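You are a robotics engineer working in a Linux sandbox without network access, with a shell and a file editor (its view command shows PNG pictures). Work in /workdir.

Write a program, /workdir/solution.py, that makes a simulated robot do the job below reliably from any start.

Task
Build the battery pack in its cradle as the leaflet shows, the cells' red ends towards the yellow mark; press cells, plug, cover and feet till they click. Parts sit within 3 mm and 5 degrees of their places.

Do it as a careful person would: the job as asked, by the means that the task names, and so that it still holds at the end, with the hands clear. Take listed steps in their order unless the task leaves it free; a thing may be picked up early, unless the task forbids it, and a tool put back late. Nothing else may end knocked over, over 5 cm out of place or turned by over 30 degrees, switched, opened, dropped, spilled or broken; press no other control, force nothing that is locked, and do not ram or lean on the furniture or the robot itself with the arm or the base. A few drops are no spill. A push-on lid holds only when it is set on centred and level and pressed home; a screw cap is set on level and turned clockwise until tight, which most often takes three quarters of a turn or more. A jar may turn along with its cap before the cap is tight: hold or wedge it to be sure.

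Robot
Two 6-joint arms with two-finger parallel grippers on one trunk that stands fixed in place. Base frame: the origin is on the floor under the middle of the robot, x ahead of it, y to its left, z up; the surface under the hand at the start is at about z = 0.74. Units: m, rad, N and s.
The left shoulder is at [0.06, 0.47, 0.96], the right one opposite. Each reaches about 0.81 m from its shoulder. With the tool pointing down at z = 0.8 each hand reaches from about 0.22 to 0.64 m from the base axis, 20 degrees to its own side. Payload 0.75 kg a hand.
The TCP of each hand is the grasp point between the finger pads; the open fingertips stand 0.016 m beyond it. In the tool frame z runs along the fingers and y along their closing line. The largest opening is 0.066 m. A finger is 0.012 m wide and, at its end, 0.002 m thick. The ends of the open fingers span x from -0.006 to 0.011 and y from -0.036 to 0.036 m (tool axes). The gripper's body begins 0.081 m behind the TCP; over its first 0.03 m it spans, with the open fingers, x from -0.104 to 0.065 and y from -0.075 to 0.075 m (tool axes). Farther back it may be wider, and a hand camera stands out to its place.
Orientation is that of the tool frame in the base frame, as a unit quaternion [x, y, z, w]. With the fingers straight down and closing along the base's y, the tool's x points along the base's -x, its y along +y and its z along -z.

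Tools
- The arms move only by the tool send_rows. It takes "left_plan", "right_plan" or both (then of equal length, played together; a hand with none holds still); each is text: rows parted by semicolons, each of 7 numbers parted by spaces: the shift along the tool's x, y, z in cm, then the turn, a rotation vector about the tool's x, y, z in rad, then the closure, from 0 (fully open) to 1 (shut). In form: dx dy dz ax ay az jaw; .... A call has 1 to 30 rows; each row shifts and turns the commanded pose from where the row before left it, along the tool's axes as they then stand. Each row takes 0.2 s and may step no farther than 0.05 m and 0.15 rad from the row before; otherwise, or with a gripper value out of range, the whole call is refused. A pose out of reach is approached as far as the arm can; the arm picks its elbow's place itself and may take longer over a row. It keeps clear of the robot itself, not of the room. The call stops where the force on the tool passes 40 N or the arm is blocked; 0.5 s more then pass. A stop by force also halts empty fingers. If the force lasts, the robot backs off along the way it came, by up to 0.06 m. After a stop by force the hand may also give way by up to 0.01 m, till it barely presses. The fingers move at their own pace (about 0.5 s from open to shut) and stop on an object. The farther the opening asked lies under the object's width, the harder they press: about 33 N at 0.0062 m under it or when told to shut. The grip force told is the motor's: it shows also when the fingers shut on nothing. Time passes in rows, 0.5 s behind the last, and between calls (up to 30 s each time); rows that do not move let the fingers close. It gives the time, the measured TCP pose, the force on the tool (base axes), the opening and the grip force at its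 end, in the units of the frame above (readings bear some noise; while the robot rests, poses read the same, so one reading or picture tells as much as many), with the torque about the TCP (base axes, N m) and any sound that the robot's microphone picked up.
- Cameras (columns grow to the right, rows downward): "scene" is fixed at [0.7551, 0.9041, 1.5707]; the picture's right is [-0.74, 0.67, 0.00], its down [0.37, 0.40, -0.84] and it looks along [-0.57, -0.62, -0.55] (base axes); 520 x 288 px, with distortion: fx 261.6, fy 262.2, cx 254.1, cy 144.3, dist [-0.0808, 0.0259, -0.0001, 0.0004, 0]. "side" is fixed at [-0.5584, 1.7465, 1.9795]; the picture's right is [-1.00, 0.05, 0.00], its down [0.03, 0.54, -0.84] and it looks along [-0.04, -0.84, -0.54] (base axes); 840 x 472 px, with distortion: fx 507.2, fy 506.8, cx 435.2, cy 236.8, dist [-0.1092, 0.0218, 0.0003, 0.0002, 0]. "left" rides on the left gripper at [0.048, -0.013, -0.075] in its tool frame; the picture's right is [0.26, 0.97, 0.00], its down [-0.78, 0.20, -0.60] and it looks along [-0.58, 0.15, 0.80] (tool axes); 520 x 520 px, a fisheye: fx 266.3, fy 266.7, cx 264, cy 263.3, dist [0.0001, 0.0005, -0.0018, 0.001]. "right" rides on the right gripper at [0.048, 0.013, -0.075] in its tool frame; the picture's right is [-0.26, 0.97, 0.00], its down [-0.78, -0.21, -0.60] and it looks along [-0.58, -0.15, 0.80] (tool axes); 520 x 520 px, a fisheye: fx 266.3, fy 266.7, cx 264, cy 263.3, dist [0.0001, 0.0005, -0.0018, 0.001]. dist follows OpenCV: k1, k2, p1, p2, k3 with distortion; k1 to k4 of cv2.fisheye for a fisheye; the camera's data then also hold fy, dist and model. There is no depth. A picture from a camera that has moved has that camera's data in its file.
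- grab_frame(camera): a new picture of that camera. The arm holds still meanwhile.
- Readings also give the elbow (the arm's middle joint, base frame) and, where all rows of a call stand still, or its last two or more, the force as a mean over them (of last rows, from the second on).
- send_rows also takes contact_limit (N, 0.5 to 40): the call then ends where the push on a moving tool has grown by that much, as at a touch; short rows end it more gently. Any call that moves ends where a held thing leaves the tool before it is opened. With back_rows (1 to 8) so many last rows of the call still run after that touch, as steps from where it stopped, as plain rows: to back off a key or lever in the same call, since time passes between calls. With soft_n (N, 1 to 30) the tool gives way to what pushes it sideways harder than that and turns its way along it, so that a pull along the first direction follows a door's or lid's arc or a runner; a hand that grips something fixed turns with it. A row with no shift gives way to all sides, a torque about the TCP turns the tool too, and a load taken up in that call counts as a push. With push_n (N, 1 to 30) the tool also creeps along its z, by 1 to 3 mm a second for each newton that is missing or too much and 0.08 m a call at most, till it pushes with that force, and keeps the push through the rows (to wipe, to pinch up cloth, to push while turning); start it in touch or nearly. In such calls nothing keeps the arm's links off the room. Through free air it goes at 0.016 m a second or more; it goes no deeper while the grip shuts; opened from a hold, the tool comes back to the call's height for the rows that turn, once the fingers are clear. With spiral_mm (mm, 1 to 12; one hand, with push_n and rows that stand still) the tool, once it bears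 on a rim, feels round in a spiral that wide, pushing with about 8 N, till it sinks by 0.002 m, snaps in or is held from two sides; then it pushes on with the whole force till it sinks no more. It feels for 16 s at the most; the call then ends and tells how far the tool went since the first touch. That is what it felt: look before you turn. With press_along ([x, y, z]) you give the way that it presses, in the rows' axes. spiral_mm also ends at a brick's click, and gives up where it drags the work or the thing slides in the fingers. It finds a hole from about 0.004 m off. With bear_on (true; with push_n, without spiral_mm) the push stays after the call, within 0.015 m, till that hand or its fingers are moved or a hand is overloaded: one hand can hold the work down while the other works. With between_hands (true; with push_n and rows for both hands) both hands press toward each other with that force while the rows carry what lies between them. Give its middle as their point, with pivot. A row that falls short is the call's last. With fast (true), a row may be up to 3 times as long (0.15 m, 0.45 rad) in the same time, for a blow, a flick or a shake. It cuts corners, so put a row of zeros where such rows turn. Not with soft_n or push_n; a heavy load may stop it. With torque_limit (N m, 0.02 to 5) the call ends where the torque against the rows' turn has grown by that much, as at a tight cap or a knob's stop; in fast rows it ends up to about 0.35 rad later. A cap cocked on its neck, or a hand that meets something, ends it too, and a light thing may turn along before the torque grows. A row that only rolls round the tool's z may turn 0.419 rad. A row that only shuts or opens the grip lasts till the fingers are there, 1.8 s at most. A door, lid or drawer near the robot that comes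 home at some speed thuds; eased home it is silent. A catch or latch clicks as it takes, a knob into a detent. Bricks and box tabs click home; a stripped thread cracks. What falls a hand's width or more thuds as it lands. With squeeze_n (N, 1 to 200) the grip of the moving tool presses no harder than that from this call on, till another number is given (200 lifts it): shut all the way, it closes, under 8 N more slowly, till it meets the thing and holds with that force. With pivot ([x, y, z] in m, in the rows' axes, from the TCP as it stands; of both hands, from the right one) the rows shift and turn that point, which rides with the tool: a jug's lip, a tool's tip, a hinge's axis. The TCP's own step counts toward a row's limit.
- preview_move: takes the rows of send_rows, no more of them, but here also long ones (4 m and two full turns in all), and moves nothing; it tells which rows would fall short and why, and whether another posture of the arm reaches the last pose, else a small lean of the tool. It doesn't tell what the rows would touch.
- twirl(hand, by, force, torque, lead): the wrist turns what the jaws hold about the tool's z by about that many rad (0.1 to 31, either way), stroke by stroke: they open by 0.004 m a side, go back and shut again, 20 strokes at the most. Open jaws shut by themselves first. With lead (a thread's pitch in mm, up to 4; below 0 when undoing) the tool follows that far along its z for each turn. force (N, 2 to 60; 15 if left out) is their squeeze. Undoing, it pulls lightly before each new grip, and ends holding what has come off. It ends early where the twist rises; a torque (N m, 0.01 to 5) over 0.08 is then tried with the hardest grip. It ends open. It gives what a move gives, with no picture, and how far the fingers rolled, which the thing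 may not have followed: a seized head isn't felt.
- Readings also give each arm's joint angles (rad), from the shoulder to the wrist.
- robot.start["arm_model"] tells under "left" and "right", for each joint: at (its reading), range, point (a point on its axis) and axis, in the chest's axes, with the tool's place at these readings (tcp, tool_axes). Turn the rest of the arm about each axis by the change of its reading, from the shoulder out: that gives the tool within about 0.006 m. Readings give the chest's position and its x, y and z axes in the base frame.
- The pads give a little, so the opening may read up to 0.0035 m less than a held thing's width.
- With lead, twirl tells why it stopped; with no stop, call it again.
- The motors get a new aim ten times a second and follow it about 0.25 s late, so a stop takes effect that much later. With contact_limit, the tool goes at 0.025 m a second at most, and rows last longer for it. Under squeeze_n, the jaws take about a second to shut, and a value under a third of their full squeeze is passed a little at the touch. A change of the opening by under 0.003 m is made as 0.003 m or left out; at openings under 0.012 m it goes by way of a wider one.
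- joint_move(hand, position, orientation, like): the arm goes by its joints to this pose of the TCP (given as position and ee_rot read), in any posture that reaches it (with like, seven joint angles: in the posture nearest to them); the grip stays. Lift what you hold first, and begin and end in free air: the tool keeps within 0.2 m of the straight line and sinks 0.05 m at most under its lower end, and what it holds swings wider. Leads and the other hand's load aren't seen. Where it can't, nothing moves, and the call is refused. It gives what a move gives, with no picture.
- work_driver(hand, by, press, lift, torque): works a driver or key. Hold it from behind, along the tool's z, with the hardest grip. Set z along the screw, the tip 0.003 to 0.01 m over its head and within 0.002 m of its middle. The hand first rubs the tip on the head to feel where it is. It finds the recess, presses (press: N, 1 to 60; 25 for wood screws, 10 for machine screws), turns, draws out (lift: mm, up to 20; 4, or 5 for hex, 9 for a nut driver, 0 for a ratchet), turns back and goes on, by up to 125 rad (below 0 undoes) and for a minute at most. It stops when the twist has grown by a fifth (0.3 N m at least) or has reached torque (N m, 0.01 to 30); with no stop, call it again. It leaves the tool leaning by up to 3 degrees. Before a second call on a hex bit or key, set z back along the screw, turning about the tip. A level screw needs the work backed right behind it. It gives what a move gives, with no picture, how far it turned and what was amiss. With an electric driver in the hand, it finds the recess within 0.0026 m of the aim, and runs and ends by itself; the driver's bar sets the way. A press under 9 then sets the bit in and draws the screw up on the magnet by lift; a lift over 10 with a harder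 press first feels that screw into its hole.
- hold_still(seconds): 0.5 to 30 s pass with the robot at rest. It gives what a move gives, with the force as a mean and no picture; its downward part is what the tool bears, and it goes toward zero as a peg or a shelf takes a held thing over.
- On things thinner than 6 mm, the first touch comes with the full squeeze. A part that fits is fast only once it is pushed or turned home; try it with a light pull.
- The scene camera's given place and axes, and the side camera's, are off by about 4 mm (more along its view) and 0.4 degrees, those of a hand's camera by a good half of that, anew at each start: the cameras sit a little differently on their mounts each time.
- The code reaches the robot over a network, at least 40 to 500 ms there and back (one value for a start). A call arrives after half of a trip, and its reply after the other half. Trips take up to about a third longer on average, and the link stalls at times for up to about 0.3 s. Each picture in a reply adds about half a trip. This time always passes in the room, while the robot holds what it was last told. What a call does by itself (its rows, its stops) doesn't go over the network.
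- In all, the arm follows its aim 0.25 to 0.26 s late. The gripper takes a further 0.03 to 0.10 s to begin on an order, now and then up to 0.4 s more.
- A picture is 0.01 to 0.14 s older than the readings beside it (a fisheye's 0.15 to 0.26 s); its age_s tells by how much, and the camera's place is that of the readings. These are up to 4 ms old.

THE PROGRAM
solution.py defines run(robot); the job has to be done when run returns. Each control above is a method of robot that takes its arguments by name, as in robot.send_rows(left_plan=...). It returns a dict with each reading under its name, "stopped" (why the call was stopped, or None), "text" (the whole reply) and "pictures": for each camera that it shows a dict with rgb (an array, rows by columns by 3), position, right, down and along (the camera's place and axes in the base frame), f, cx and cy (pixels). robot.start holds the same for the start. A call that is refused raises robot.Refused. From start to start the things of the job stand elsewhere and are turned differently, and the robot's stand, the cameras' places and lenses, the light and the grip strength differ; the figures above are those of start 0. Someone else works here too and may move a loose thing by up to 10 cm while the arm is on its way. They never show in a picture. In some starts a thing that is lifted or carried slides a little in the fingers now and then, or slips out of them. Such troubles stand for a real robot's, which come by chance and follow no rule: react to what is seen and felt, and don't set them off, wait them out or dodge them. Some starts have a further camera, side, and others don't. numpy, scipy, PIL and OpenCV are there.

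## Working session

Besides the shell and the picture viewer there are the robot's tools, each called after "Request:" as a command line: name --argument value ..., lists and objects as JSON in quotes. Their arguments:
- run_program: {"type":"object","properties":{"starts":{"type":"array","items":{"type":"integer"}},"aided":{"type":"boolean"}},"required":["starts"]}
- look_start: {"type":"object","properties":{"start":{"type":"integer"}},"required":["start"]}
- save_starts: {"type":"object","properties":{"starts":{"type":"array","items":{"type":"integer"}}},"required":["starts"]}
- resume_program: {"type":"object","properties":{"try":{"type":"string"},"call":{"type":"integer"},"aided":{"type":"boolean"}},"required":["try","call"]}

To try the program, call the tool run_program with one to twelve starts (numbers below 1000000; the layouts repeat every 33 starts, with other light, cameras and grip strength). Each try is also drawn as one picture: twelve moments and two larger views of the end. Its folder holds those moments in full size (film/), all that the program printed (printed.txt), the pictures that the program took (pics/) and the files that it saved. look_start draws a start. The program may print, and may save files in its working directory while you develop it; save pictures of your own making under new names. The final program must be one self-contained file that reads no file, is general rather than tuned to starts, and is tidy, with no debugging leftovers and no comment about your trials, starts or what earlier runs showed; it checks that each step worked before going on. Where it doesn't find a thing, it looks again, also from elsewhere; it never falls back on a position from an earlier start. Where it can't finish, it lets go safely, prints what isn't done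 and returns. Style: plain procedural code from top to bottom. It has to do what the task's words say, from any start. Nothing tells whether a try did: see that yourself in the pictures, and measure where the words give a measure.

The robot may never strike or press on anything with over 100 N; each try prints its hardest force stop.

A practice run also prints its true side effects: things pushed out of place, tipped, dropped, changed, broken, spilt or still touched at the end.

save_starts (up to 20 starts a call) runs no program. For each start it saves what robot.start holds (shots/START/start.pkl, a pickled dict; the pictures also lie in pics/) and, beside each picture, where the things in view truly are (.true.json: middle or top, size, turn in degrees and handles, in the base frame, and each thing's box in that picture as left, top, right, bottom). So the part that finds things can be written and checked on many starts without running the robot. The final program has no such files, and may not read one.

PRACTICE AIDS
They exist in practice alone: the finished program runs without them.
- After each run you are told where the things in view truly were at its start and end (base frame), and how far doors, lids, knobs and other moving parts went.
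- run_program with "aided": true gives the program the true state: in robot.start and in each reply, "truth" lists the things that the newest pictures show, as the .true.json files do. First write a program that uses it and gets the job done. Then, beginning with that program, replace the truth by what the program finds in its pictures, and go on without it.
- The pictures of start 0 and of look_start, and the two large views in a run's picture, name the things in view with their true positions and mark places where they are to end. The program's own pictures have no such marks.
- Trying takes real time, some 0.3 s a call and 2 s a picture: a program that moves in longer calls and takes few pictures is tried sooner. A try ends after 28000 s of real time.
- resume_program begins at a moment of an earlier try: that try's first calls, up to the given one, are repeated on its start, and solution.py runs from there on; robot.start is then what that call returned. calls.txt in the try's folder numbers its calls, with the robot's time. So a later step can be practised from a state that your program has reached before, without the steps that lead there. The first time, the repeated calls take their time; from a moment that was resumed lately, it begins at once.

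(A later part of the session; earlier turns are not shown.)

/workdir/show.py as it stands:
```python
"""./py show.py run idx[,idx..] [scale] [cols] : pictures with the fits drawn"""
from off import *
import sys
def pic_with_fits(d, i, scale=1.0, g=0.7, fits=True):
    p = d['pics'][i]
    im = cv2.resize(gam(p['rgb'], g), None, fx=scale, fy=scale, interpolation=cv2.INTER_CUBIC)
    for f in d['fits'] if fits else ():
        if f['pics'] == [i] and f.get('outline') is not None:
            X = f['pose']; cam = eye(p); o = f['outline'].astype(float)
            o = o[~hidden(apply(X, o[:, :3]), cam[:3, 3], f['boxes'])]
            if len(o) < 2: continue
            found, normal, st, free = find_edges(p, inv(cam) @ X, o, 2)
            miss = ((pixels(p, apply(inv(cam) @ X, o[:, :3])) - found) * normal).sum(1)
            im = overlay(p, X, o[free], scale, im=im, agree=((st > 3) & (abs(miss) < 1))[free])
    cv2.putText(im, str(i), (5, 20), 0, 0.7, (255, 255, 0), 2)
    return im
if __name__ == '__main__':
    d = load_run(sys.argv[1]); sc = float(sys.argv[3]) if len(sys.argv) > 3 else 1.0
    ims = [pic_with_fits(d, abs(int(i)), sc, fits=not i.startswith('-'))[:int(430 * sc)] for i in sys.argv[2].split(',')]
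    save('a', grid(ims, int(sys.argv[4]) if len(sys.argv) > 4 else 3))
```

```bash
cd /workdir; cut -c1-170 runs/029_start56/notes.txt | grep -v -E "settle| grip|  push" | head -130
```

```text
[74|11] SURVEY 1116112
[74|11] PLAN cell left spot cost 2.2 lean 4 6 from [468.6  52.3 754. ] to [495. 195. 749.]
[103|12]  track True [ 0.4  0.  -0.2  0.  -0.1 -0.3] 78 0.93
[105|13]  track True [-0.4  0.   0.3  0.   0.2  0. ] 78 0.92
[110|14] TAKE True [-4.2 -0.3 -5.3  4.3 -0.3 -3. ]
[122|16]  track True [-0.3  0.7  1.1 -0.   1.5 -0.2] 76 0.89
[122|16] PLAN cell right spot cost 2.2 lean 12 0 from [489.5 -37.  754. ] to [ 390. -330.  749.]
[141|17]  track True [ 0.9 -0.7 -0.8  0.   0.9  0.2] 81 0.99
[142|18]  track True [-0.4  0.4  1.6  0.   0.5  0.1] 78 0.92
[148|19] TAKE True [-3.1  0.2 -4.3  5.6  0.2 -2.8]
[163|21]  track True [-1.7  1.3 -0.4  0.   1.4  0.2] 78 0.92
[163|21] PLAN shell left seat0 cost 0.7 lean 12 11 from [418.9 248.6 739.8] to [492.9  10.1 745.4]
[175|22]  track True [ 0.5 -0.2 -0.4  0.2 -0.1  0.1] 171 0.98
[176|23]  track True [-0.  -0.2 -0.1  0.2 -0.1 -0.1] 193 0.99
[182|24] TAKE True [-25.5   0.3   2.8 -34.3   0.3   2.3]
[193|24] DROP shell [460.  109.  799.3]
[213|32] SURVEY 0116012
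[230|32] PUT shell False
[230|32] PLAN shell left seat0 cost 0.6 lean 15 18 from [420.7 103.5 749.6] to [492.9  10.1 745.4]
[234|33]  track True [-0.8  0.   1.   0.3 -0.7 -0.1] 228 0.98
[236|34]  track True [-0.1  0.  -0.   0.2 -0.1  0. ] 183 0.98
[242|35] TAKE True [-11.9   0.3   3.8 -20.7   0.3   2.4]
[247|36]  station [-0.  -0.9 -0.2 -0.   0.  -0.1] play [0. 0. 0.] [(42, 0.98)]
[249|37]  station [-0.1 -0.4  0.5 -0.  -0.1 -0.1] play [0. 0. 0.] [(89, 0.97)]
[254|37] LOWER True clicks 0
[263|38]  station [-0.1 -0.7  0.2 -0.1  0.  -0. ] play [0. 0. 0.] [(170, 1.0)]
[263|38]  offset [-0.1  0.5 -0.1 -0.7 -0.3 -0.1] 233 0.95
[263|38] HOME True
[263|38] PUT shell True
[263|38] PLAN cell left seat0 cost 0.1 lean 5 6 from [377.3 149.5 750.6] to [507.8  80.3 758.1]
[271|39]  track True [-0.5 -0.1 -0.4 -0.   0.6  0.6] 74 0.87
[273|40]  track True [-0.   0.3 -0.2  0.   0.8  0.1] 76 0.89
[278|41] TAKE True [-10.   -0.1  -4.6  -1.4  -0.1  -2.4]
[284|41] DROP cell [499.8  89.2 812.4]
[304|49] SURVEY 1116112
[314|49] PUT cell False
[314|49] PLAN cell left seat1 cost 0.5 lean 11 19 from [529.1  72.9 760.1] to [508.   10.3 758.1]
[322|50]  track True [-0.1  0.4  1.1 -0.   0.8  0. ] 85 1.00
[324|51]  track True [0.2 0.1 0.1 0.  0.4 0.1] 85 1.00
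[334|51]   STOP stopped in row 4 (left hand): the held thing left the tool; the commanded pose is now the measured one
[360|59] SURVEY 1116112
[372|59] TAKE False 
[372|59] PLAN cell left seat1 cost 0.4 lean 5 19 from [509.7  73.6 764.8] to [508.   10.3 758.1]
[380|60]  track True [-1.   1.1  0.1 -0.   0.1  0.2] 83 0.98
[382|61]  track True [ 0.7 -0.9  0.2 -0.  -0.6  0. ] 83 0.98
[388|62] TAKE True [ 5.9  0.1 -2.6 -2.9  0.1 -3.9]
[398|63]  station [-0.2 -0.9  0.5  0.  -0.1  0.1] play [ 0.  -0.4  0.2] [(88, 1.0), (169, 0.97)]
[400|64]  station [-0.7 -0.5  0.2  0.   0.  -0. ] play [-0.1 -0.1  0.1] [(70, 1.0), (150, 0.97)]
[406|64]   SAID heard: snap
[406|64] LOWER True clicks 1
[411|65]  station [-0.5  0.2  0.6  0.1 -0.  -0.2] play [ 0.1  0.5 -0. ] [(159, 1.0), (239, 0.91)]
[411|65] PUT cell True
[411|65] PLAN cell left seat0 cost 0.1 lean 6 6 from [495.2 194.4 749.8] to [507.6  80.3 758.1]
[421|66]  track True [-0.3 -0.   0.1 -0.   1.3 -0.1] 76 0.89
[422|67]  track True [-0.2 -0.5 -0.3 -0.   1.   0.1] 74 0.87
[428|68] TAKE True [-9.2 -0.1 -4.6 -0.7 -0.1 -2.4]
[431|69]  station [ 0.2 -0.4  0.3  0.  -0.1 -0.2] play [ 0.4 -0.2 -0.1] [(107, 1.0), (73, 0.86)]
[433|70]  station [-0.5 -0.7 -0.8 -0.  -0.1 -0.2] play [-0.2 -0.  -0. ] [(98, 0.98), (93, 0.94)]
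[438|70]   SAID heard: snap
[438|70] LOWER True clicks 1
[443|71]  station [ 0.2  0.1  0.7  0.  -0.1 -0.1] play [ 0.4  0.2 -0. ] [(155, 0.91), (214, 0.88)]
[443|71] PUT cell True
[443|71] PLAN cell right seat0 cost 0.1 lean 0 7 from [ 390.2 -333.3  747.3] to [508.3 -60.4 758.1]
[453|72]  track True [ 1.  -0.3  0.5  0.   0.8 -0.1] 84 0.99
[454|73]  track True [-0.   0.1  0.7 -0.   1.  -0.2] 80 0.94
[460|74] TAKE True [-0.1  0.1 -4.3  8.6  0.1 -2.9]
[469|74] DROP cell [497.  -88.7 810.2]
[490|82] SURVEY 1116112
[503|82] PUT cell False
[503|82] PLAN cell right seat0 cost 8.2 lean 15 32 from [485.2 -80.8 765.9] to [508.3 -60.4 758.1]
[508|83]  track True [ 0.2 -0.1  0.8  0.  -0.4  0.1] 85 1.00
[510|84]  track True [-0.1 -3.  -1.5 -0.  -0.3  0.5] 65 0.76
[517|85] TAKE True [-14.5   0.   -2.8  -6.1   0.   -5.6]
[520|86]  station [ 0.  -1.4  0.2  0.   0.1  0.1] play [ 0.1 -1.1  0.1] [(101, 0.97), (128, 0.96)]
[521|87]  station [-0.1 -0.6 -0.5  0.1  0.   0.1] play [ 0.  -0.1 -0. ] [(96, 1.0), (128, 0.97)]
[546|87]   SAID the right tool went since the first touch: [0.0003, 0.0001, -0.0001]
[546|87] ANCHOR right [511.1 -59.3 770.5]
[553|87] LOWER True clicks 0
[558|88]  station [-0.3  0.2  0.7 -0.1 -0.1  0.2] play [0. 0. 0.] [(156, 0.91), (19, 0.09)]
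[558|88]  offset None 4 0.05
[578|96] SURVEY 1116112
[590|96] HOME False
[590|96] PUT cell False
[590|96] PLAN cell left seat0 cost 8.1 lean 31 36 from [521.1  79.2 764.3] to [507.1 -60.5 758.1]
[604|97]  track True [-0.5 -0.9  1.5  0.  -0.8 -0.8] 85 1.00
[605|98]  track True [-0.7  0.3 -0.   0.  -0.6 -0.1] 75 0.88
[613|99] TAKE True [12.8  0.3  2.6  5.   0.3 -1.5]
[615|99]   STOP stopped in row 7 (left hand): the held thing left the tool; the commanded pose is now the measured one
[635|107] SURVEY 1116112
[648|107] PUT cell False
[648|107] PLAN cell right seat0 cost 3.4 lean 39 30 from [541.2  76.4 770.5] to [507.1 -60.5 758.1]
[654|108]  track True [-0.9  0.2  2.4 -0.   0.3  0.2] 85 1.00
[655|109]  track True [ 0.8 -1.2 -0.4 -0.  -0.8 -0.2] 85 1.00
[698|118] SURVEY 1116112
[710|118] TAKE False 
[710|118] PLAN cell right seat0 cost 0.4 lean 12 7 from [290.1   9.8 748.7] to [507.1 -60.5 758.1]
[716|119]  track True [-1.2 -0.3  0.6 -0.  -0.9 -1. ] 83 0.98
[717|120]  track True [ 0.5  0.3  1.3  0.  -0.6 -0. ] 83 0.98
[725|121] TAKE True [ 6.1  0.3 -3.5 14.8  0.2 -2.1]
[734|121] DROP cell [474.9 -60.8 812.7]
[754|129] SURVEY 1116112
[768|129] PUT cell False
[768|129] PLAN cell right seat0 cost 0.4 lean 12 7 from [454.8 -59.6 754.5] to [507.1 -60.5 758.1]
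[773|130]  track True [ 0.1  0.4  1.5 -0.   0.6  0.1] 85 1.00
[774|131]  track True [ 0.1 -0.5 -0.3  0.   0.4  0. ] 83 0.98
[781|132] TAKE True [ 6.6 -0.  -3.7 15.3  0.  -2.3]
[784|133]  station [0.1 0.2 0.  0.  0.  0.1] play [0. 0. 0.] [(34, 0.55), (2, 0.03)]
[785|134]  station [ 0.6  0.8  0.2  0.  -0.1  0.1] play [0. 0. 0.] [(39, 0.61), (2, 0.03)]
[807|134]   SAID the right tool went since the first touch: [-0.0005, -0.0017, -0.0004]
[807|134] ANCHOR right [509.3 -74.7 784.6]
[813|134] LOWER False clicks 0
[813|135]  station [ 0.5 -0.   0.3  0.  -0.1  0.1] play [0. 0. 0.] [(44, 0.66), (0, 0.0)]
[816|136]  station [ 0.4  0.1  0.3  0.  -0.   0. ] play [0. 0. 0.] [(38, 0.59), (0, 0.0)]
[838|136]   SAID the right tool went since the first touch: [-0.0017, -0.0025, -0.0013]
[838|136] ANCHOR right [506.  -78.5 782.7]
[844|136] LOWER False clicks 0
[844|137]  station [ 0.1  0.   0.1 -0.  -0.   0. ] play [0. 0. 0.] [(33, 0.59), (3, 0.05)]
[845|138]  station [ 0.2 -0.4  0.2  0.   0.   0.1] play [0. 0. 0.] [(42, 0.64), (4, 0.06)]
[869|138]   SAID the right tool went since the first touch: [0.0016, -0.0006, -0.002]
[869|138] ANCHOR right [510.4 -75.2 779.8]
[874|138] LOWER False clicks 0
[874|139]  station [ 0.4 -0.1  0.7 -0.  -0.1  0.1] play [0. 0. 0.] [(45, 0.65), (1, 0.01)]
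[875|140]  station [ 0.6 -0.5  1.  -0.  -0.1  0.1] play [0. 0. 0.] [(41, 0.64), (3, 0.04)]
[893|140]   FELT stopped in row 2 (right hand): it sank and bears again, or is held from two sides; the commanded pose is now the measured one
[893|140]   SAID the right tool went since the first touch: [-0.0016, -0.0001, -0.0072]
[893|140] ANCHOR right [506.  -77.3 772.4]
[899|140] LOWER True clicks 0
[904|141]  station [-0.  -0.2  0.3 -0.  -0.   0.1] play [0. 0. 0.] [(89, 0.66), (3, 0.02)]
[904|141]  offset [ 0.  -1.4  8.5  0.   0.1  1.7] 81 0.95
[913|141]   SAID heard: snap
```

```bash
cd /workdir; cut -c1-170 runs/029_start72/notes.txt | grep -v -E "settle| grip|  push" | head -110
```

```text
[78|11] SURVEY 1116112
[78|11] PLAN cell left spot cost 4.0 lean 0 0 from [422.7 111.  750.2] to [285. 165. 749.]
[108|12]  track True [-0.2 -0.1 -0.6 -0.   0.2 -0. ] 84 0.99
[110|13]  track True [-0.2  0.1 -0.4 -0.  -0.1 -0. ] 82 0.96
[120|14] TAKE True [ 3.8  0.5 -3.9 -4.9  0.5 -2.5]
[135|16]  track True [ 1.8  0.6  0.3 -0.  -0.4 -0.3] 77 0.91
[135|16] PLAN cell left spot cost 5.7 lean 21 29 from [502.8  29.1 754.4] to [ 405. -120.  749.]
[144|17]  track True [-0.3  0.5  1.1 -0.   0.  -0.1] 85 1.00
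[146|18]  track True [ 0.5  0.1  0.3 -0.   0.6 -0.1] 85 1.00
[152|19] TAKE True [-4.4 -0.5 -1.8  4.4 -0.5 -3.1]
[167|21]  track True [-2.6 -4.1  0.   0.   0.2  0.5] 85 1.00
[167|21] PLAN shell left seat0 cost 0.6 lean 17 18 from [472.4 211.7 740.8] to [490.4   2.9 745.2]
[177|22]  track True [-0.2 -0.6 -0.6 -0.1 -0.5  0. ] 238 1.00
[179|23]  track True [ 0.2 -0.   0.3  0.1  0.  -0. ] 185 0.98
[186|24] TAKE True [-10.7   0.5   3.2 -19.4   0.5   1.9]
[199|24] DROP shell [476.2  70.4 800.1]
[223|32] SURVEY 1116112
[241|32] PUT shell False
[241|32] PLAN shell right seat0 cost 1.2 lean 15 18 from [455.6  56.9 755.8] to [490.4   2.9 745.2]
[250|33]  track True [-1.  -0.4  1.1  0.3 -0.8 -0.4] 241 0.96
[252|34]  track True [-0.3 -0.2  0.1  0.3 -0.1  0. ] 212 0.96
[260|35] TAKE True [12.3  0.1  1.7 21.1  0.1  0.4]
[272|36]  station [ 0.2  1.2  0.6  0.  -0.1  0.1] play [0. 0. 0.] [(37, 0.84)]
[276|37]  station [ 0.   0.4  0.9 -0.  -0.1 -0.1] play [0. 0. 0.] [(95, 0.96)]
[296|37]   FELT stopped in row 2 (right hand): the force on the tool passed its limit at 40 N (the readings are from after the stop); the commanded pose is now the measur
[296|37]   SAID the right tool went since the first touch: [0.0014, 0.0013, 0.0003]
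[296|37] ANCHOR right [492.6 -21.3 763.1]
[300|37] LOWER True clicks 0
[315|38]  station [-0.1  0.1  0.7  0.   0.  -0. ] play [0. 0. 0.] [(167, 1.0)]
[315|38]  offset [-0.6  0.7  0.6 -0.2 -0.2  0. ] 280 0.97
[315|38] HOME True
[315|38] PUT shell True
[315|38] PLAN cell left seat0 cost 0.1 lean 0 7 from [301.7 -31.9 754.3] to [506.8  73.2 757.9]
[330|39]  track True [-0.2 -0.  -0.6 -0.  -0.7  0.1] 83 0.98
[332|40]  track True [-0.2  0.   0.2 -0.  -0.4  0. ] 84 0.99
[339|41] TAKE True [ 0.   0.5 -2.7 -8.7  0.5 -1.3]
[344|42]  station [ 0.  -0.9  0.6 -0.   0.1  0. ] play [ 0.  -0.1 -0. ] [(60, 1.0), (72, 0.99)]
[346|43]  station [ 0.  -0.6  0.7 -0.   0.1  0. ] play [ 0. -0.  0.] [(54, 1.0), (64, 1.0)]
[354|43]   SAID heard: snap
[354|43] LOWER True clicks 1
[360|44]  station [ 0.3 -1.2  0.5  0.   0.   0.2] play [ 0.3 -0.6  0.1] [(91, 1.0), (117, 0.87)]
[360|44] PUT cell True
[360|44] PLAN cell right seat0 cost 0.4 lean 11 18 from [ 408.5 -122.8  748.4] to [504.8   2.9 757.9]
[370|45]  track True [ 0.5  0.4  1.2 -0.  -0.  -0.1] 85 1.00
[372|46]  track True [ 0.1  0.3  0.4 -0.   0.7  0. ] 85 1.00
[379|47] TAKE True [-2.6  0.  -2.7  6.2  0.1 -2.9]
[386|48]  station [-0.1  0.5  1.  -0.  -0.1  0. ] play [-0.3 -0.   0.1] [(89, 1.0), (131, 0.96)]
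[388|49]  station [-0.1  0.6  0.9  0.  -0.1 -0.1] play [-0.2 -0.   0. ] [(83, 1.0), (130, 0.97)]
[399|49]   SAID heard: snap
[399|49] LOWER True clicks 1
[405|50]  station [ 0.5  0.9  1.2  0.  -0.2 -0.2] play [ 0.1  0.2 -0. ] [(163, 1.0), (242, 0.99)]
[405|50] PUT cell True
[405|50] PLAN cell right seat0 cost 1.1 lean 24 9 from [331.  145.  750.2] to [504.1 -66.6 757.9]
[410|51]  track True [-0.5  1.5  0.2  0.  -0.1  0. ] 85 1.00
[412|52]  track True [ 1.1 -0.9 -1.7 -0.   0.3  0.1] 85 1.00
[428|53] TAKE True [ 0.5 -0.  -3.2  9.3  0.  -2.7]
[434|54]  station [ 0.6  0.1  0.4 -0.  -0.1 -0.1] play [0.1 0.  0. ] [(71, 1.0), (93, 1.0)]
[436|55]  station [ 0.5  0.1  0.6 -0.  -0.1 -0.1] play [-0.  -0.  -0.1] [(69, 1.0), (69, 1.0)]
[442|55]   SAID heard: snap
[442|55] LOWER True clicks 1
[448|56]  station [ 0.8 -0.2  1.   0.  -0.1 -0.2] play [ 0.3 -0.6 -0.1] [(120, 1.0), (163, 0.98)]
[448|56] PUT cell True
[448|56] PLAN cell left seat0 cost 0.6 lean 0 0 from [286.  163.7 748.7] to [476.4  73.3 757.9]
[459|57]  track True [ 0.  -0.2 -0.1 -0.   0.8 -0.2] 85 1.00
[461|58]  track True [ 0.2 -0.2  0.3 -0.  -0.2  0. ] 84 0.99
[467|59] TAKE True [-0.1  0.6 -4.7 -8.8  0.6 -3.2]
[475|59] DROP cell [468.9  85.9 813.4]
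[499|67] SURVEY 1116112
[512|67] PUT cell False
[516|68]  station [-0.4 -0.   0.4  0.   0.1 -0. ] play [-0.3  0.2 -0.1] [(113, 1.0), (142, 0.97)]
[516|68]  offset [ 0.3 -0.4  7.7 -0.2 11.7  1.3] 85 1.00
[532|68]   SAID heard: snap
[535|68] TIPS True
[535|68] HOME True
[535|68] PLAN cell left seat0 cost 1.8 lean 15 13 from [405.7 281.6 750.4] to [475.6   3.7 757.9]
[540|69]  track True [ 0.4  0.  -0.2 -0.   0.1 -0.5] 77 0.91
[542|69]   SAID heard: pop
[542|70]  track False [  4.8 -11.7   0.2  -0.   -0.5  -9.2] 32 0.38
[561|78] SURVEY 1116112
[574|78] TAKE False 
[574|78] PLAN cell left seat0 cost 6.3 lean 24 15 from [529.7 215.1 753.7] to [475.6   3.7 757.9]
[579|79]  track True [-1.  -0.1  0.5 -0.   0.7 -0.6] 74 0.87
[581|80]  track True [ 0.5  0.1  0.9 -0.   0.1 -0.1] 74 0.87
[623|89] SURVEY 1116112
[636|89] TAKE False 
[636|89] PLAN cell left seat0 cost 6.2 lean 10 13 from [537.2 229.5 753.8] to [475.6   3.7 757.9]
[641|90]  track True [-0.7 -0.2  1.4  0.   1.1 -0. ] 74 0.87
[643|91]  track True [-0.7 -0.5  0.7  0.   0.3  0.1] 74 0.87
[653|92] TAKE True [ 3.7 -0.4 -2.2 12.1 -0.4  0.2]
[661|92] DROP cell [475.8  13.5 816.1]
[684|100] SURVEY 1116112
[698|100] PUT cell False
[698|100] PLAN cell left seat0 cost 2.4 lean 24 9 from [417.3 308.  750.3] to [475.6   3.7 757.9]
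[702|101]  track True [ 0.2 -0.3  0.3 -0.   0.6  0.1] 78 0.92
[704|102]  track True [ 0.4 -0.1  0.3 -0.   0.1  0.3] 78 0.92
[716|103] TAKE True [-15.2  -0.4  -6.1  -6.6  -0.3  -3.9]
[728|103] DROP cell [459.   55.7 814.9]
[752|111] SURVEY 1116112
[765|111] PUT cell False
[765|111] PLAN cell left seat0 cost 2.1 lean 11 13 from [556.4 149.1 750. ] to [475.6   3.7 757.9]
[771|112]  track True [-0.5  0.   1.2 -0.   0.5  0.3] 74 0.87
[772|113]  track True [ 0.  -0.1  0.4  0.  -0.  -0. ] 74 0.87
[780|114] TAKE True [ 5.3 -0.4 -3.1 13.5 -0.3  0.1]
[785|115]  station [ 0.3  0.7  0.7  0.  -0.  -0.1] play [0. 0. 0.] [(49, 0.61), (2, 0.05)]
[787|116]  station [ 0.2  0.5  0.8  0.   0.  -0.1] play [0. 0. 0.] [(45, 0.62), (2, 0.06)]
[802|116]   FELT stopped in row 2 (left hand): it sank and bears again, or is held from two sides; the commanded pose is now the measured one
[802|116]   SAID the left tool went since the first touch: [-0.0056, 0.0027, -0.0054]
[802|116] ANCHOR left [470.2  -8.5 787. ]
[808|116] LOWER False clicks 0
[808|117]  station [ 0.2  0.4  0.7  0.   0.  -0.1] play [0. 0. 0.] [(45, 0.58), (5, 0.13)]
```

```bash
cd /workdir; grep -n -A22 "\[516|68\]  station" runs/029_start72/notes.txt | cut -c1-170; ./py show.py runs/029_start72 -68,-69,-70,-74,-75,-76 0.9 3; grep -n -i "pop" runs/*/notes.txt | head
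```

```text
131:[516|68]  station [-0.4 -0.   0.4  0.   0.1 -0. ] play [-0.3  0.2 -0.1] [(113, 1.0), (142, 0.97)]
132-[516|68]  offset [ 0.3 -0.4  7.7 -0.2 11.7  1.3] 85 1.00
133-[523|68]  settle [0.  0.2 0.7] [-0.2 -0.1 -0. ]
134-[526|68]   push 4 [ 4.6  3.4 14.3] 8.5
135-[528|68]   push 10 [ 4.6  3.5 13.3] 17.0
136-[529|68]   push 16 [ 4.6  4.3 12.9] 23.7
137-[531|68]   push 21 [ 4.9  7.  11.4] 24.9
138-[532|68]   SAID heard: snap
139-[532|68]   push 26 [3.1 8.6 1.5] 25.7
140-[535|68] TIPS True
141-[535|68] HOME True
142-[535|68] PLAN cell left seat0 cost 1.8 lean 15 13 from [405.7 281.6 750.4] to [475.6   3.7 757.9]
143-[540|69]  track True [ 0.4  0.  -0.2 -0.   0.1 -0.5] 77 0.91
144-[542|69]   SAID heard: pop
145-[542|69]  settle [ 1.6 -1.  -2.7] [ 0.3  0.2 -0. ]
146-[542|70]  track False [  4.8 -11.7   0.2  -0.   -0.5  -9.2] 32 0.38
147-[561|78] SURVEY 1116112
148-[574|78] TAKE False 
149-[574|78] PLAN cell left seat0 cost 6.3 lean 24 15 from [529.7 215.1 753.7] to [475.6   3.7 757.9]
150-[579|79]  track True [-1.  -0.1  0.5 -0.   0.7 -0.6] 74 0.87
151-[581|79]  settle [ 0.5 -0.7  0.2] [-0.2  0.1 -0. ]
152-[581|80]  track True [ 0.5  0.1  0.9 -0.   0.1 -0.1] 74 0.87
153-[583|80]  settle [-0.   0.9 -0.8] [0.2 0.1 0.1]
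runs/024_start28/notes.txt:308:[820|115]   SAID heard: pop
runs/024_start34/notes.txt:272:[645|100]   SAID heard: pop
runs/029_start56/notes.txt:276:[983|153]   SAID heard: pop
runs/029_start72/notes.txt:144:[542|69]   SAID heard: pop
```

View /workdir/v/a.png

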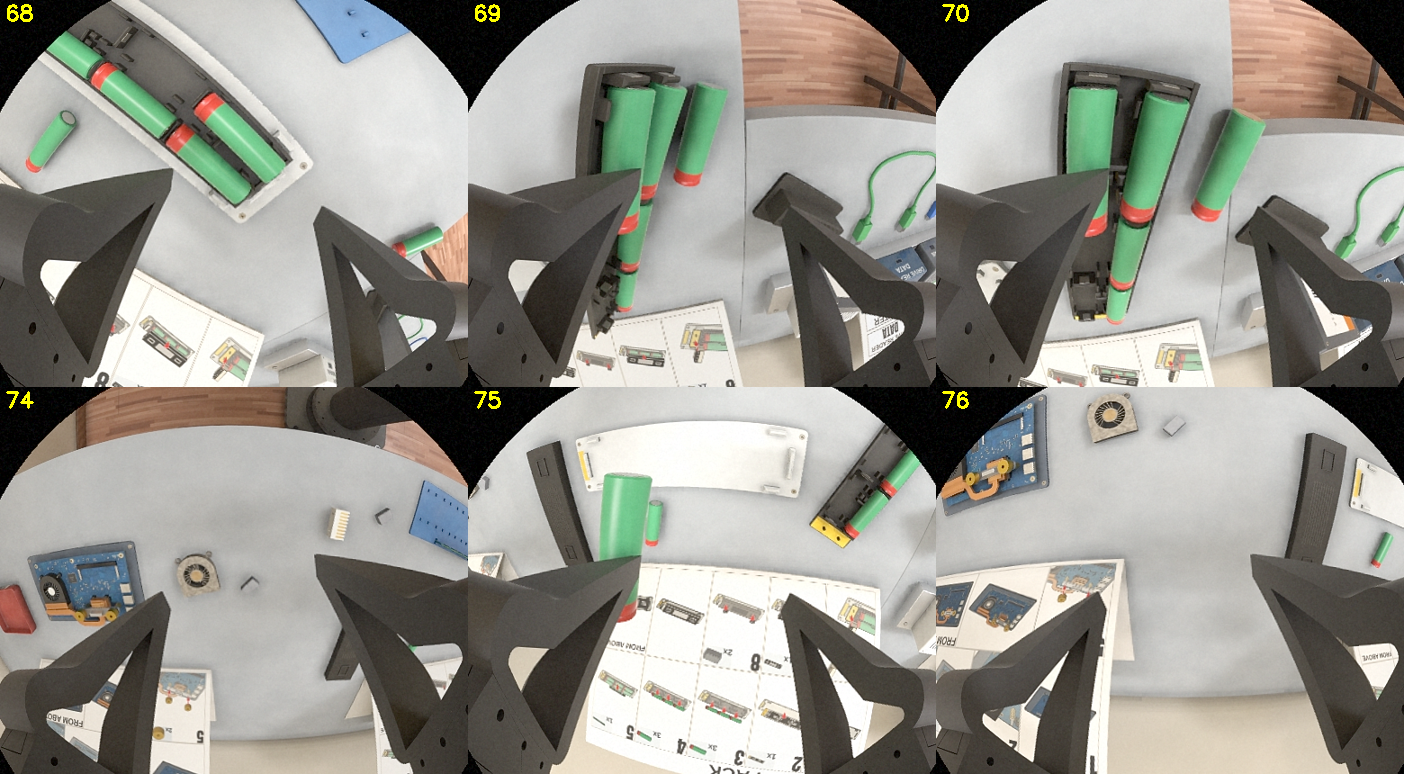

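```bash
cd /workdir; grep -n -A32 "\[503|82\] PLAN" runs/029_start56/notes.txt | cut -c1-170; ./py show.py runs/029_start56 -83,-84,-85,-86,-87,-88 0.9 3
```

```text
125:[503|82] PLAN cell right seat0 cost 8.2 lean 15 32 from [485.2 -80.8 765.9] to [508.3 -60.4 758.1]
126-[508|83]  track True [ 0.2 -0.1  0.8  0.  -0.4  0.1] 85 1.00
127-[510|83]  settle [-0.8 -2.3 -3.9] [-0.1  0.5 -0. ]
128-[510|84]  track True [-0.1 -3.  -1.5 -0.  -0.3  0.5] 65 0.76
129-[513|84]  settle [ 0.1 -0.2 -0.5] [-0.2 -0.1 -0. ]
130-[514|84]  settle [-1.2  1.3  1. ] [0.2 0.2 0.1]
131-[517|85]  grip True [-0.3 -0.   3.  -0.   3.1  0. ] [(33, 0.66), (46, 0.98)] w 17.0
132-[517|85] TAKE True [-14.5   0.   -2.8  -6.1   0.   -5.6]
133-[520|86]  grip True [-0.   0.1  0.2 -0.   0.2 -0.2] [(42, 0.89), (41, 0.87)] w 17.0
134-[520|86]  station [ 0.  -1.4  0.2  0.   0.1  0.1] play [ 0.1 -1.1  0.1] [(101, 0.97), (128, 0.96)]
135-[521|86]  settle [ 0.6 -0.3  2.7] [-0.  -0.1  0. ]
136-[521|87]  grip True [-0.   0.   0.2  0.   0.2  0.3] [(38, 0.79), (35, 0.74)] w 17.0
137-[521|87]  station [-0.1 -0.6 -0.5  0.1  0.   0.1] play [ 0.  -0.1 -0. ] [(96, 1.0), (128, 0.97)]
138-[522|87]  settle [ 0.4 -0.3  0.8] [ 0.1 -0.2  0.2]
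139-[525|87]   push 3 [-2.1  2.4  5.9] 7.3
140-[527|87]   push 8 [-2.1  2.5  5.7] 14.8
141-[528|87]   push 14 [-2.1  2.5  5.5] 22.2
142-[530|87]   push 20 [-2.   2.5  5.5] 28.7
143-[546|87]   SAID the right tool went since the first touch: [0.0003, 0.0001, -0.0001]
144-[546|87] ANCHOR right [511.1 -59.3 770.5]
145-[547|87]   push spiral [-1.5  2.4  5.5] 0
146-[549|87]   push 3 [-1.7  2.5  5.3] 8.1
147-[550|87]   push 8 [-1.7  2.5  5.2] 15.3
148-[551|87]   push 14 [-1.7  2.5  5.2] 19.8
149-[553|87]   push 20 [-1.6  2.5  5.1] 25.1
150-[553|87] LOWER True clicks 0
151-[558|88]  station [-0.3  0.2  0.7 -0.1 -0.1  0.2] play [0. 0. 0.] [(156, 0.91), (19, 0.09)]
152-[558|88]  offset None 4 0.05
153-[578|96] SURVEY 1116112
154-[590|96] HOME False
155-[590|96] PUT cell False
156-[590|96] PLAN cell left seat0 cost 8.1 lean 31 36 from [521.1  79.2 764.3] to [507.1 -60.5 758.1]
157-[604|97]  track True [-0.5 -0.9  1.5  0.  -0.8 -0.8] 85 1.00
```

View /workdir/v/a.png

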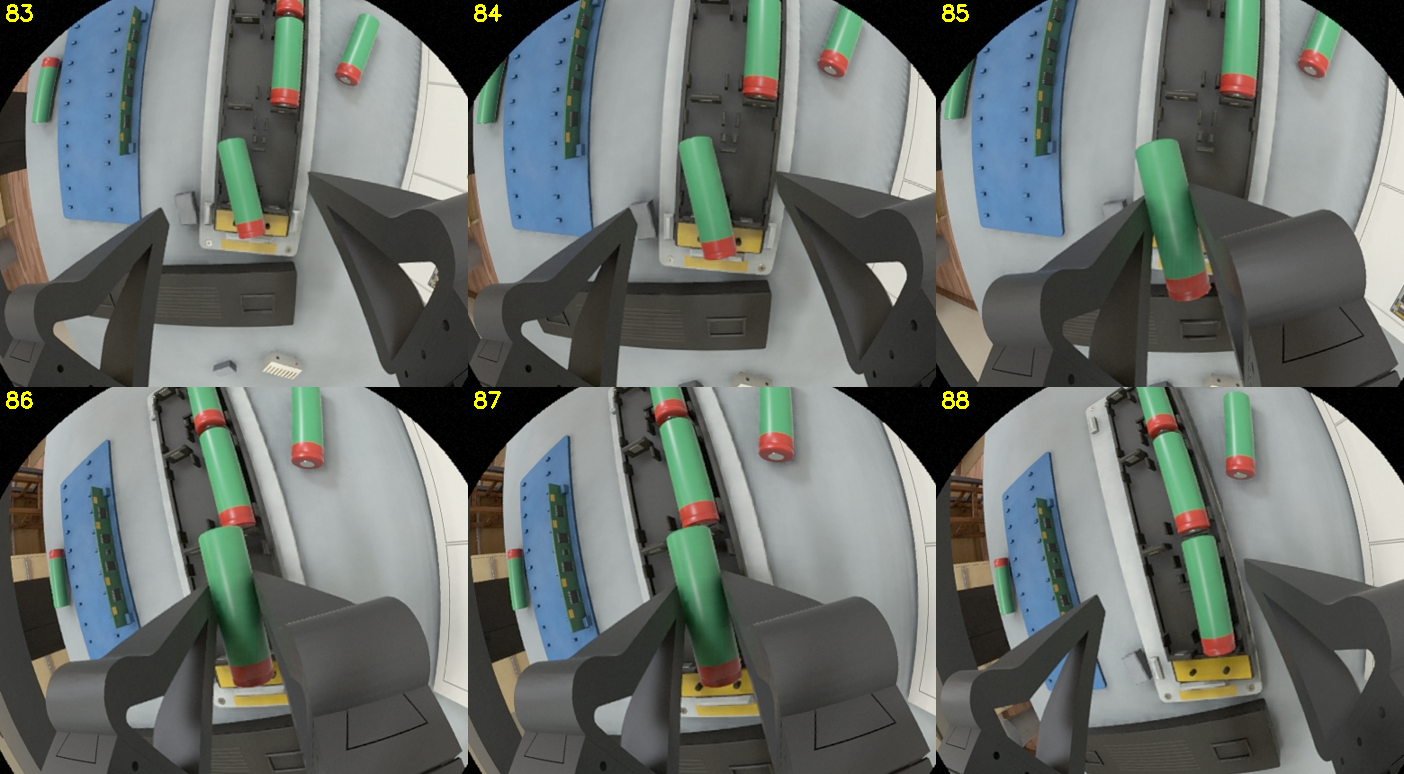

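```bash
cd /workdir; for f in runs/02[149]_start*/notes.txt; do awk -v f=$f '/ PLAN /{k=$3} / offset /{o=$0} / TIPS /{print f, k, $0, o}' $f; done | cut -c1-170; echo; for f in runs/02[149]_start*/notes.txt; do awk -v f=$f '/ PLAN /{k=$3; p=$0} / LOWER /{c[k" "$3" "$5]++} END{for (i in c) print i, c[i]}' $f; done | awk '{c[$1" "$2" "$3]+=$4} END{for (i in c) print i, c[i]}' | sort
```

```text
runs/021_start53/notes.txt foot [667|112] TIPS True [654|112]  offset [-1.1 -0.4  0.9 -2.1 -0.   1.5] 33 0.55
runs/021_start63/notes.txt cell [456|51] TIPS True [441|51]  offset [ 3.4  0.1  4.8  0.1 -0.   0.5] 60 0.71
runs/021_start63/notes.txt foot [1365|144] TIPS True [1347|144]  offset [ 0.8  0.9  1.5  1.4 -0.1  0.2] 30 0.50
runs/024_start23/notes.txt cell [1022|98] TIPS False [956|98]  offset [ 3.3 -3.2  3.6  0.1  4.6 -2.9] 39 0.46
runs/024_start26/notes.txt cover [561|90] TIPS True [542|90]  offset [-0.  -0.4  1.5 -0.2 -0.2 -0.2] 155 0.91
runs/024_start28/notes.txt cover [757|110] TIPS True [736|110]  offset [ 0.7 -0.7  1.4 -0.9 -0.1 -0.3] 139 0.94
runs/024_start28/notes.txt foot [886|122] TIPS True [872|122]  offset [-0.5 -0.5  1.1 -0.9  0.2 -0.1] 30 0.50
runs/029_start56/notes.txt cell [916|141] TIPS True [904|141]  offset [ 0.  -1.4  8.5  0.   0.1  1.7] 81 0.95
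runs/029_start56/notes.txt cell [1139|162] TIPS False [1087|162]  offset [ 2.4  2.3 -3.  -0.   1.5  0.4] 76 0.89
runs/029_start56/notes.txt cell [1225|168] TIPS False [1180|168]  offset [-0.6 -0.8 -4.1  0.   2.  -0.2] 77 0.91
runs/029_start56/notes.txt cell [1390|185] TIPS False [1343|185]  offset [-1.9 -0.8 -3.7  0.   1.9 -0.7] 78 0.92
runs/029_start56/notes.txt cell [1532|200] TIPS False [1483|200]  offset [ 0.8 -0.6 -4.6  0.   1.3 -0.6] 82 0.96
runs/029_start56/notes.txt cell [1618|206] TIPS True [1569|206]  offset [-1.4 -0.6 -2.6 -0.   2.  -0. ] 78 0.92
runs/029_start56/notes.txt cell [1699|212] TIPS False [1650|212]  offset [-0.4 -0.9 -2.6 -0.   1.7 -1.1] 76 0.89
runs/029_start56/notes.txt cell [1826|227] TIPS False [1776|227]  offset [ 0.8  0.6 -3.7 -0.   1.3 -0.6] 78 0.92
runs/029_start62/notes.txt cell [474|56] TIPS True [428|56]  offset [ 0.5 -0.1  9.3 -0.1  8.8  1.5] 83 0.98
runs/029_start65/notes.txt foot [1142|171] TIPS True [1118|171]  offset [ 0.2 -0.4 -0.6  1.   0.2  0.1] 32 0.53
runs/029_start65/notes.txt foot [1291|184] TIPS True [1271|184]  offset [ 0.6  0.5  0.5  1.1  0.3 -0.4] 30 0.50
runs/029_start70/notes.txt plug [929|144] TIPS True [918|144]  offset [-0.7 -0.1  2.6  0.4  0.9  0.6] 96 0.98
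runs/029_start70/notes.txt cover [1028|150] TIPS True [987|150]  offset [ 0.4 -2.6  3.9  1.5 -0.   0.1] 162 0.98
runs/029_start71/notes.txt cell [596|67] TIPS True [540|67]  offset [ 0.9 -0.1  8.7 -0.   5.9 -0.1] 85 1.00
runs/029_start72/notes.txt cell [535|68] TIPS True [516|68]  offset [ 0.3 -0.4  7.7 -0.2 11.7  1.3] 85 1.00
runs/029_start72/notes.txt cell [1072|136] TIPS False [1024|136]  offset [ 2.  -1.6  1.6 -0.   7.6  0.1] 80 0.94
runs/029_start72/notes.txt cell [1213|151] TIPS False [1153|151]  offset [-1.4  0.5  1.4 -0.   1.2 -1.1] 70 0.82
runs/029_start72/notes.txt cell [1537|191] TIPS False [1479|191]  offset [ 1.6 -2.2 -0.5 -0.1  2.8 -0.2] 76 0.89
runs/029_start77/notes.txt foot [1266|185] TIPS True [1255|185]  offset [-0.7  0.8  0.5  1.5  0.1  1.2] 30 0.50

board False 0 1
board True 0 26
cell False 0 21
cell True 0 18
cell True 1 156
cover False 0 2
cover True 0 3
cover True 1 18
foot False 0 13
foot True 0 7
foot True 1 35
plug False 0 1
plug True 0 1
plug True 1 20
shell False 0 5
shell True 0 32
```

```bash
cd /workdir; grep -B14 -A4 "STOP" runs/029_start65/notes.txt runs/029_start62/notes.txt runs/029_start70/notes.txt -h | cut -c1-150 | head -120; cat tpush.py
```

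```text
[1100|170]  station [-0.1 -0.2  0.7  0.   0.   0. ] play [ 0.1  0.1 -0. ] [(101, 1.0), (95, 0.45)]
[1104|170]  settle [ 0.1 -0.4 -0.5] [-0.1  0.2  0.2]
[1107|170]   push 3 [ 1.  -0.1  1.3] 14.3
[1108|170]   push 8 [0.8 0.  1. ] 17.9
[1110|170]   push 14 [ 0.6 -0.1  0.7] 24.7
[1112|170]   push 20 [ 0.5 -0.2 -2. ] 27.6
[1112|170] LOWER True clicks 0
[1118|171]  station [-0.3 -0.1  0.6 -0.   0.   0.1] play [-0.1 -0.2  0. ] [(99, 1.0), (153, 0.6)]
[1118|171]  offset [ 0.2 -0.4 -0.6  1.   0.2  0.1] 32 0.53
[1130|171]  settle [-0.2  0.7  0.3] [0.3 0.2 0.1]
[1133|171]   push 4 [ 2.8 -0.4 15.6] 12.7
[1135|171]   push 10 [ 2.7 -0.9 15.5] 19.5
[1136|171]   push 16 [ 2.5 -1.2 15.3] 25.1
[1138|171]   push 21 [ 2.2 -1.3 15. ] 29.3
[1140|171]   STOP stopped in row 4 (right hand): the force on the tool passed its limit at 40 N (the readings are from after the stop); the commanded 
[1140|171]   SAID heard: snap
[1140|171]   push 26 [ 3.9 -0.8  6. ] 1.3
[1142|171] TIPS True
[1142|171] HOME True
--
[419|55] PUT cell False
[428|56]  station [ 0.9 -0.3 -0.3 -0.  -0.1  0.1] play [0.8 0.1 0. ] [(155, 0.99), (170, 0.9)]
[428|56]  offset [ 0.5 -0.1  9.3 -0.1  8.8  1.5] 83 0.98
[442|56]  settle [ 0.4 -0.2 -1.1] [-0.  -0.2 -0. ]
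[445|56]   push 4 [-5.3  2.7 17.8] 8.9
[447|56]   push 10 [-5.5  2.6 16.8] 12.8
[448|56]   push 16 [-5.6  2.7 16.3] 21.7
[450|56]   push 21 [-5.9  2.9 16.2] 27.6
[452|56]   push 26 [-5.7  2.8 16.1] 30.8
[460|56]  settle [ 0.8 -0.  -0.6] [ 0.4 -0.1 -0.2]
[463|56]   push 4 [-16.4   1.8  18.5] 11.6
[465|56]   push 10 [-16.6   2.   18.4] 19.8
[467|56]   push 16 [-16.5   2.   18.3] 22.0
[468|56]   push 21 [-16.5   2.1  18. ] 27.3
[470|56]   STOP stopped in row 4 (right hand): the force on the tool passed its limit at 40 N (the readings are from after the stop); the commanded po
[470|56]   SAID heard: snap
[470|56]   push 26 [-15.4   1.6  13.7] -0.7
[474|56] TIPS True
[474|56] HOME True
--
[975|149] ANCHOR right [498.2   4.3 775.5]
[976|149]   push spiral [0.7 2.1 4.3] 0
[978|149]   push 3 [0.7 2.3 3.7] 6.5
[979|149]   push 8 [0.7 2.6 3.4] 13.5
[981|149]   push 14 [0.8 2.3 3.2] 19.2
[982|149]   push 20 [0.8 2.4 3.3] 25.1
[982|149] LOWER True clicks 0
[987|150]  station [-0.  -0.2  1.   0.  -0.1  0. ] play [0. 0. 0.] [(162, 0.96), (7, 1.0)]
[987|150]  offset [ 0.4 -2.6  3.9  1.5 -0.   0.1] 162 0.98
[999|150]  settle [-0.4 -0.6  0.3] [-0.   0.1 -0. ]
[1002|150]   push 4 [-0.8  0.7 21.6] 11.6
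[1004|150]   push 10 [-0.7  0.7 21.4] 18.4
[1005|150]   push 16 [-0.7  0.7 21.4] 22.5
[1006|150]   push 21 [-0.6  1.2 20.6] 25.2
[1008|150]   STOP stopped in row 4 (left hand): the force on the tool passed its limit at 40 N (the readings are from after the stop); the commanded p
[1008|150]   push 26 [-0.6  2.1 20.8] -0.2
[1020|150]  settle [ 0.2 -0.2  2.7] [-0. -0.  0.]
[1022|150]   push 4 [-40.5   1.   18.3] 6.4
[1024|150]   push 10 [-40.7   1.1  17.7] 14.3
import sys,re,glob
rows=[]
for f in sorted(glob.glob(f'runs/{sys.argv[1]}_*/notes.txt')):
    kind=None; st=[0,0,0]; cur=None
    for l in open(f):
        l=l.split('] ',1)[1].strip()
        num=lambda s:[float(x) for x in re.search(r'\[(.*?)\]',s).group(1).split()]
        if l.startswith('PLAN'): w=l.split(); kind=w[1]; lean=w[8] if len(w)>8 else ''; hand=w[2][0]; cur=None
        elif l.startswith('station'): cur=None
        elif l.startswith('push'):
            v=num(l); v=[a-b for a,b in zip(v,st)]
            if cur is None: cur=dict(run=f.split('/')[1][9:],kind=kind,lean=hand+lean,first=v,z=[]); rows.append(cur)
            cur['z'].append(f"{l.split()[1]}:{v[2]:.1f}"); cur['last']=v
        elif l.startswith(('LOWER','TIPS')):
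            if cur is None: cur=dict(run=f.split('/')[1][9:],kind=kind,lean=hand+lean,first=[0,0,0],last=[0,0,0],z=[]); rows.append(cur)
            cur['res']=l; cur=None
for k in sys.argv[2].split(','):
    for r in rows:
        if r['kind']==k: print(k,r['run'],r['lean'],'xy %.1f %.1f -> %.1f %.1f'%(*r['first'][:2],*r['last'][:2]),' '.join(r['z']),r.get('res'))
```

```bash
cd /workdir; python3 tpush.py 029 foot,cover,plug | cut -c1-190;  python3 tpush.py 024 foot,cover | cut -c1-190
```

```text
foot 62 r11 xy -1.7 -0.3 -> -2.0 0.0 3:2.4 8:1.5 LOWER True clicks 1
foot 62 l24 xy 0.2 1.3 -> -0.2 0.8 3:1.8 8:0.8 LOWER True clicks 1
foot 65 r0 xy 1.0 -0.1 -> 0.5 -0.2 3:1.3 8:1.0 14:0.7 20:-2.0 LOWER True clicks 0
foot 65 r0 xy 2.8 -0.4 -> 3.9 -0.8 4:15.6 10:15.5 16:15.3 21:15.0 26:6.0 TIPS True
foot 65 l18 xy 1.4 0.7 -> 4.2 2.2 3:1.1 8:1.1 14:1.1 20:1.2 spiral:6.6 3:3.6 8:3.3 LOWER False clicks 0
foot 65 l18 xy 0.5 0.2 -> 0.1 0.5 3:-0.0 8:0.1 14:0.2 20:0.1 LOWER True clicks 0
foot 65 l18 xy 2.2 0.2 -> 2.1 -0.2 4:16.1 10:15.6 TIPS True
foot 70 r18 xy 0.4 1.1 -> 0.2 0.8 3:0.2 8:-0.8 LOWER True clicks 1
foot 70 l0 xy 1.1 0.2 -> 0.7 0.3 3:1.4 8:0.4 LOWER True clicks 1
foot 71 r0 xy -0.0 0.5 -> -0.4 1.2 3:0.5 8:-1.5 LOWER True clicks 1
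foot 71 r18 xy 0.2 0.7 -> -0.3 0.8 3:0.1 8:-0.9 LOWER True clicks 1
foot 75 l0 xy -0.3 -1.1 -> 0.2 -0.4 3:0.0 8:-0.5 14:-1.4 LOWER True clicks 1
foot 75 l29 xy -0.8 0.4 -> -1.2 0.5 3:2.1 8:1.9 14:0.6 LOWER True clicks 1
foot 77 r6 xy -0.1 0.0 -> -0.1 0.7 3:0.7 8:0.6 14:-0.5 LOWER True clicks 1
foot 77 l29 xy -0.2 0.1 -> 0.1 1.3 3:-0.6 8:-1.0 14:-1.3 20:-1.5 LOWER True clicks 0
foot 77 l29 xy -0.4 5.5 -> -0.7 5.0 4:16.1 10:15.3 TIPS True
foot 78 r0 xy -1.5 -0.1 -> -1.3 0.5 3:0.9 8:0.7 14:-0.2 LOWER True clicks 1
foot 78 r36 xy -0.6 -1.1 -> -0.6 -0.9 3:1.8 8:1.3 14:0.1 LOWER True clicks 1
cover 62 r24 xy -2.8 -1.0 -> -3.0 -0.8 3:1.4 8:0.1 LOWER True clicks 1
cover 65 r6 xy -0.6 -1.2 -> -0.9 -0.8 3:1.7 8:1.7 14:1.6 20:0.5 LOWER True clicks 1
cover 70 r29 xy 0.1 1.8 -> 0.8 2.4 3:7.2 8:6.8 spiral:4.3 3:3.7 8:3.4 14:3.2 20:3.3 LOWER True clicks 0
cover 70 r29 xy -0.8 0.7 -> -40.6 1.3 4:21.6 10:21.4 16:21.4 21:20.6 26:20.8 4:18.3 10:17.7 16:16.9 TIPS True
cover 71 r0 xy 0.7 0.4 -> 1.2 0.5 3:1.5 8:0.3 LOWER True clicks 1
cover 75 r29 xy -0.5 -0.4 -> -1.6 -0.0 3:2.8 8:1.7 14:0.9 LOWER True clicks 1
cover 77 r24 xy 0.1 0.7 -> 0.9 0.6 3:3.9 8:1.4 14:0.5 LOWER True clicks 1
cover 78 l6 xy 1.0 0.3 -> 1.0 0.7 3:2.2 8:1.4 14:0.3 LOWER True clicks 1
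plug 62 r6 xy -1.3 -0.3 -> -1.5 0.7 3:7.2 8:7.0 spiral:2.3 3:0.9 LOWER True clicks 1
plug 65 r0 xy -0.9 0.9 -> -2.8 0.6 3:6.2 8:6.1 spiral:1.6 3:1.1 8:0.9 14:-0.2 LOWER True clicks 1
plug 70 r6 xy -1.1 0.8 -> 0.3 1.0 3:6.9 8:6.7 spiral:1.8 3:1.7 8:1.6 14:1.6 20:1.3 LOWER True clicks 0
plug 70 r6 xy 0.9 0.1 -> 1.6 0.9 4:12.0 10:10.8 16:10.3 TIPS True
plug 71 r0 xy 0.2 0.2 -> 0.2 0.6 3:1.7 8:0.5 LOWER True clicks 1
plug 75 r6 xy -0.9 0.5 -> -1.1 0.3 3:1.5 8:1.4 14:0.4 LOWER True clicks 1
plug 77 r0 xy 0.9 0.5 -> 0.8 0.7 3:1.3 8:0.5 LOWER True clicks 1
plug 78 r0 xy -1.9 1.2 -> 0.1 -0.2 3:6.7 8:6.6 spiral:1.8 3:1.8 8:1.6 14:0.7 LOWER True clicks 1
foot 24 r18 xy -0.7 -0.6 -> -0.5 -1.1 3:2.3 8:1.2 LOWER True clicks 1
foot 24 l11 xy 0.7 -0.9 -> 1.2 -0.6 3:1.9 8:1.6 14:0.5 LOWER True clicks 1
foot 25 r0 xy -0.0 -0.9 -> -1.1 0.5 3:2.9 8:1.0 14:-0.1 LOWER True clicks 1
foot 25 l29 xy 0.1 2.0 -> -0.9 1.8 3:0.5 8:0.2 14:-0.6 LOWER True clicks 1
foot 26 l0 xy 0.1 -0.6 -> -0.2 -0.2 3:0.6 8:0.3 14:-1.0 LOWER True clicks 1
foot 26 r29 xy -1.7 -0.8 -> -2.0 -1.0 3:0.9 8:0.6 14:-0.5 LOWER True clicks 1
foot 28 l11 xy 1.6 1.2 -> -1.3 0.1 3:1.6 8:1.1 14:0.8 20:0.1 spiral:4.4 3:0.2 8:-1.0 14:-1.4 20:-1.7 LOWER True clicks 1
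foot 28 l29 xy 0.4 1.1 -> 0.3 1.4 3:0.6 8:0.2 14:0.0 20:-0.1 LOWER True clicks 0
foot 28 l29 xy 3.4 -0.3 -> 3.3 -0.1 4:13.7 10:13.2 TIPS True
foot 31 r0 xy 0.0 0.7 -> 0.4 0.7 3:2.4 8:2.2 14:1.2 LOWER True clicks 1
foot 31 r6 xy 0.8 0.3 -> 0.5 0.3 3:3.3 8:2.4 LOWER True clicks 1
foot 34 r11 xy 0.6 -0.4 -> 0.7 -0.4 3:-0.6 8:-1.5 LOWER True clicks 1
foot 34 l24 xy 0.9 -0.6 -> 0.7 -0.2 3:1.8 8:1.4 14:0.4 LOWER True clicks 1
foot 36 r0 xy -2.3 1.5 -> 0.8 -1.8 3:3.2 8:2.8 spiral:3.1 LOWER True clicks 1
foot 36 r29 xy 0.7 0.1 -> 0.4 0.5 3:1.0 8:0.3 LOWER True clicks 1
cover 24 r29 xy -0.7 1.0 -> -2.0 2.1 3:6.4 8:6.5 spiral:3.9 3:3.9 8:4.0 LOWER False clicks 0
cover 24 r29 xy -2.0 1.6 -> -2.0 2.6 3:6.4 8:6.4 spiral:5.2 3:4.4 8:4.3 LOWER False clicks 0
cover 24 r29 xy -2.7 -0.7 -> -2.1 -1.4 3:2.4 8:2.0 14:2.0 20:1.1 LOWER True clicks 1
cover 25 r11 xy -0.1 -1.3 -> -0.1 -1.4 3:0.9 8:0.7 14:-0.2 LOWER True clicks 1
cover 26 r36 xy -0.4 1.0 -> -0.8 -0.7 3:6.3 8:6.2 spiral:2.7 3:0.6 8:-0.4 14:-0.5 20:-0.8 LOWER True clicks 0
cover 26 r36 xy 3.1 0.6 -> 3.0 0.4 4:17.4 10:15.9 TIPS True
cover 28 r29 xy -0.9 -1.1 -> -0.7 -0.1 3:6.6 8:6.5 spiral:4.9 3:1.7 8:1.1 14:0.6 20:0.6 LOWER True clicks 0
cover 28 r29 xy 6.3 2.2 -> 6.5 2.3 4:18.0 10:16.8 TIPS True
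cover 31 r0 xy 0.4 0.8 -> 0.5 0.7 3:2.2 8:0.6 LOWER True clicks 1
cover 34 r29 xy -1.5 0.1 -> -1.1 -0.4 3:1.8 8:0.4 LOWER True clicks 1
cover 36 r6 xy -2.3 2.7 -> 3.2 -1.0 3:9.5 8:6.4 spiral:1.4 LOWER True clicks 1
```

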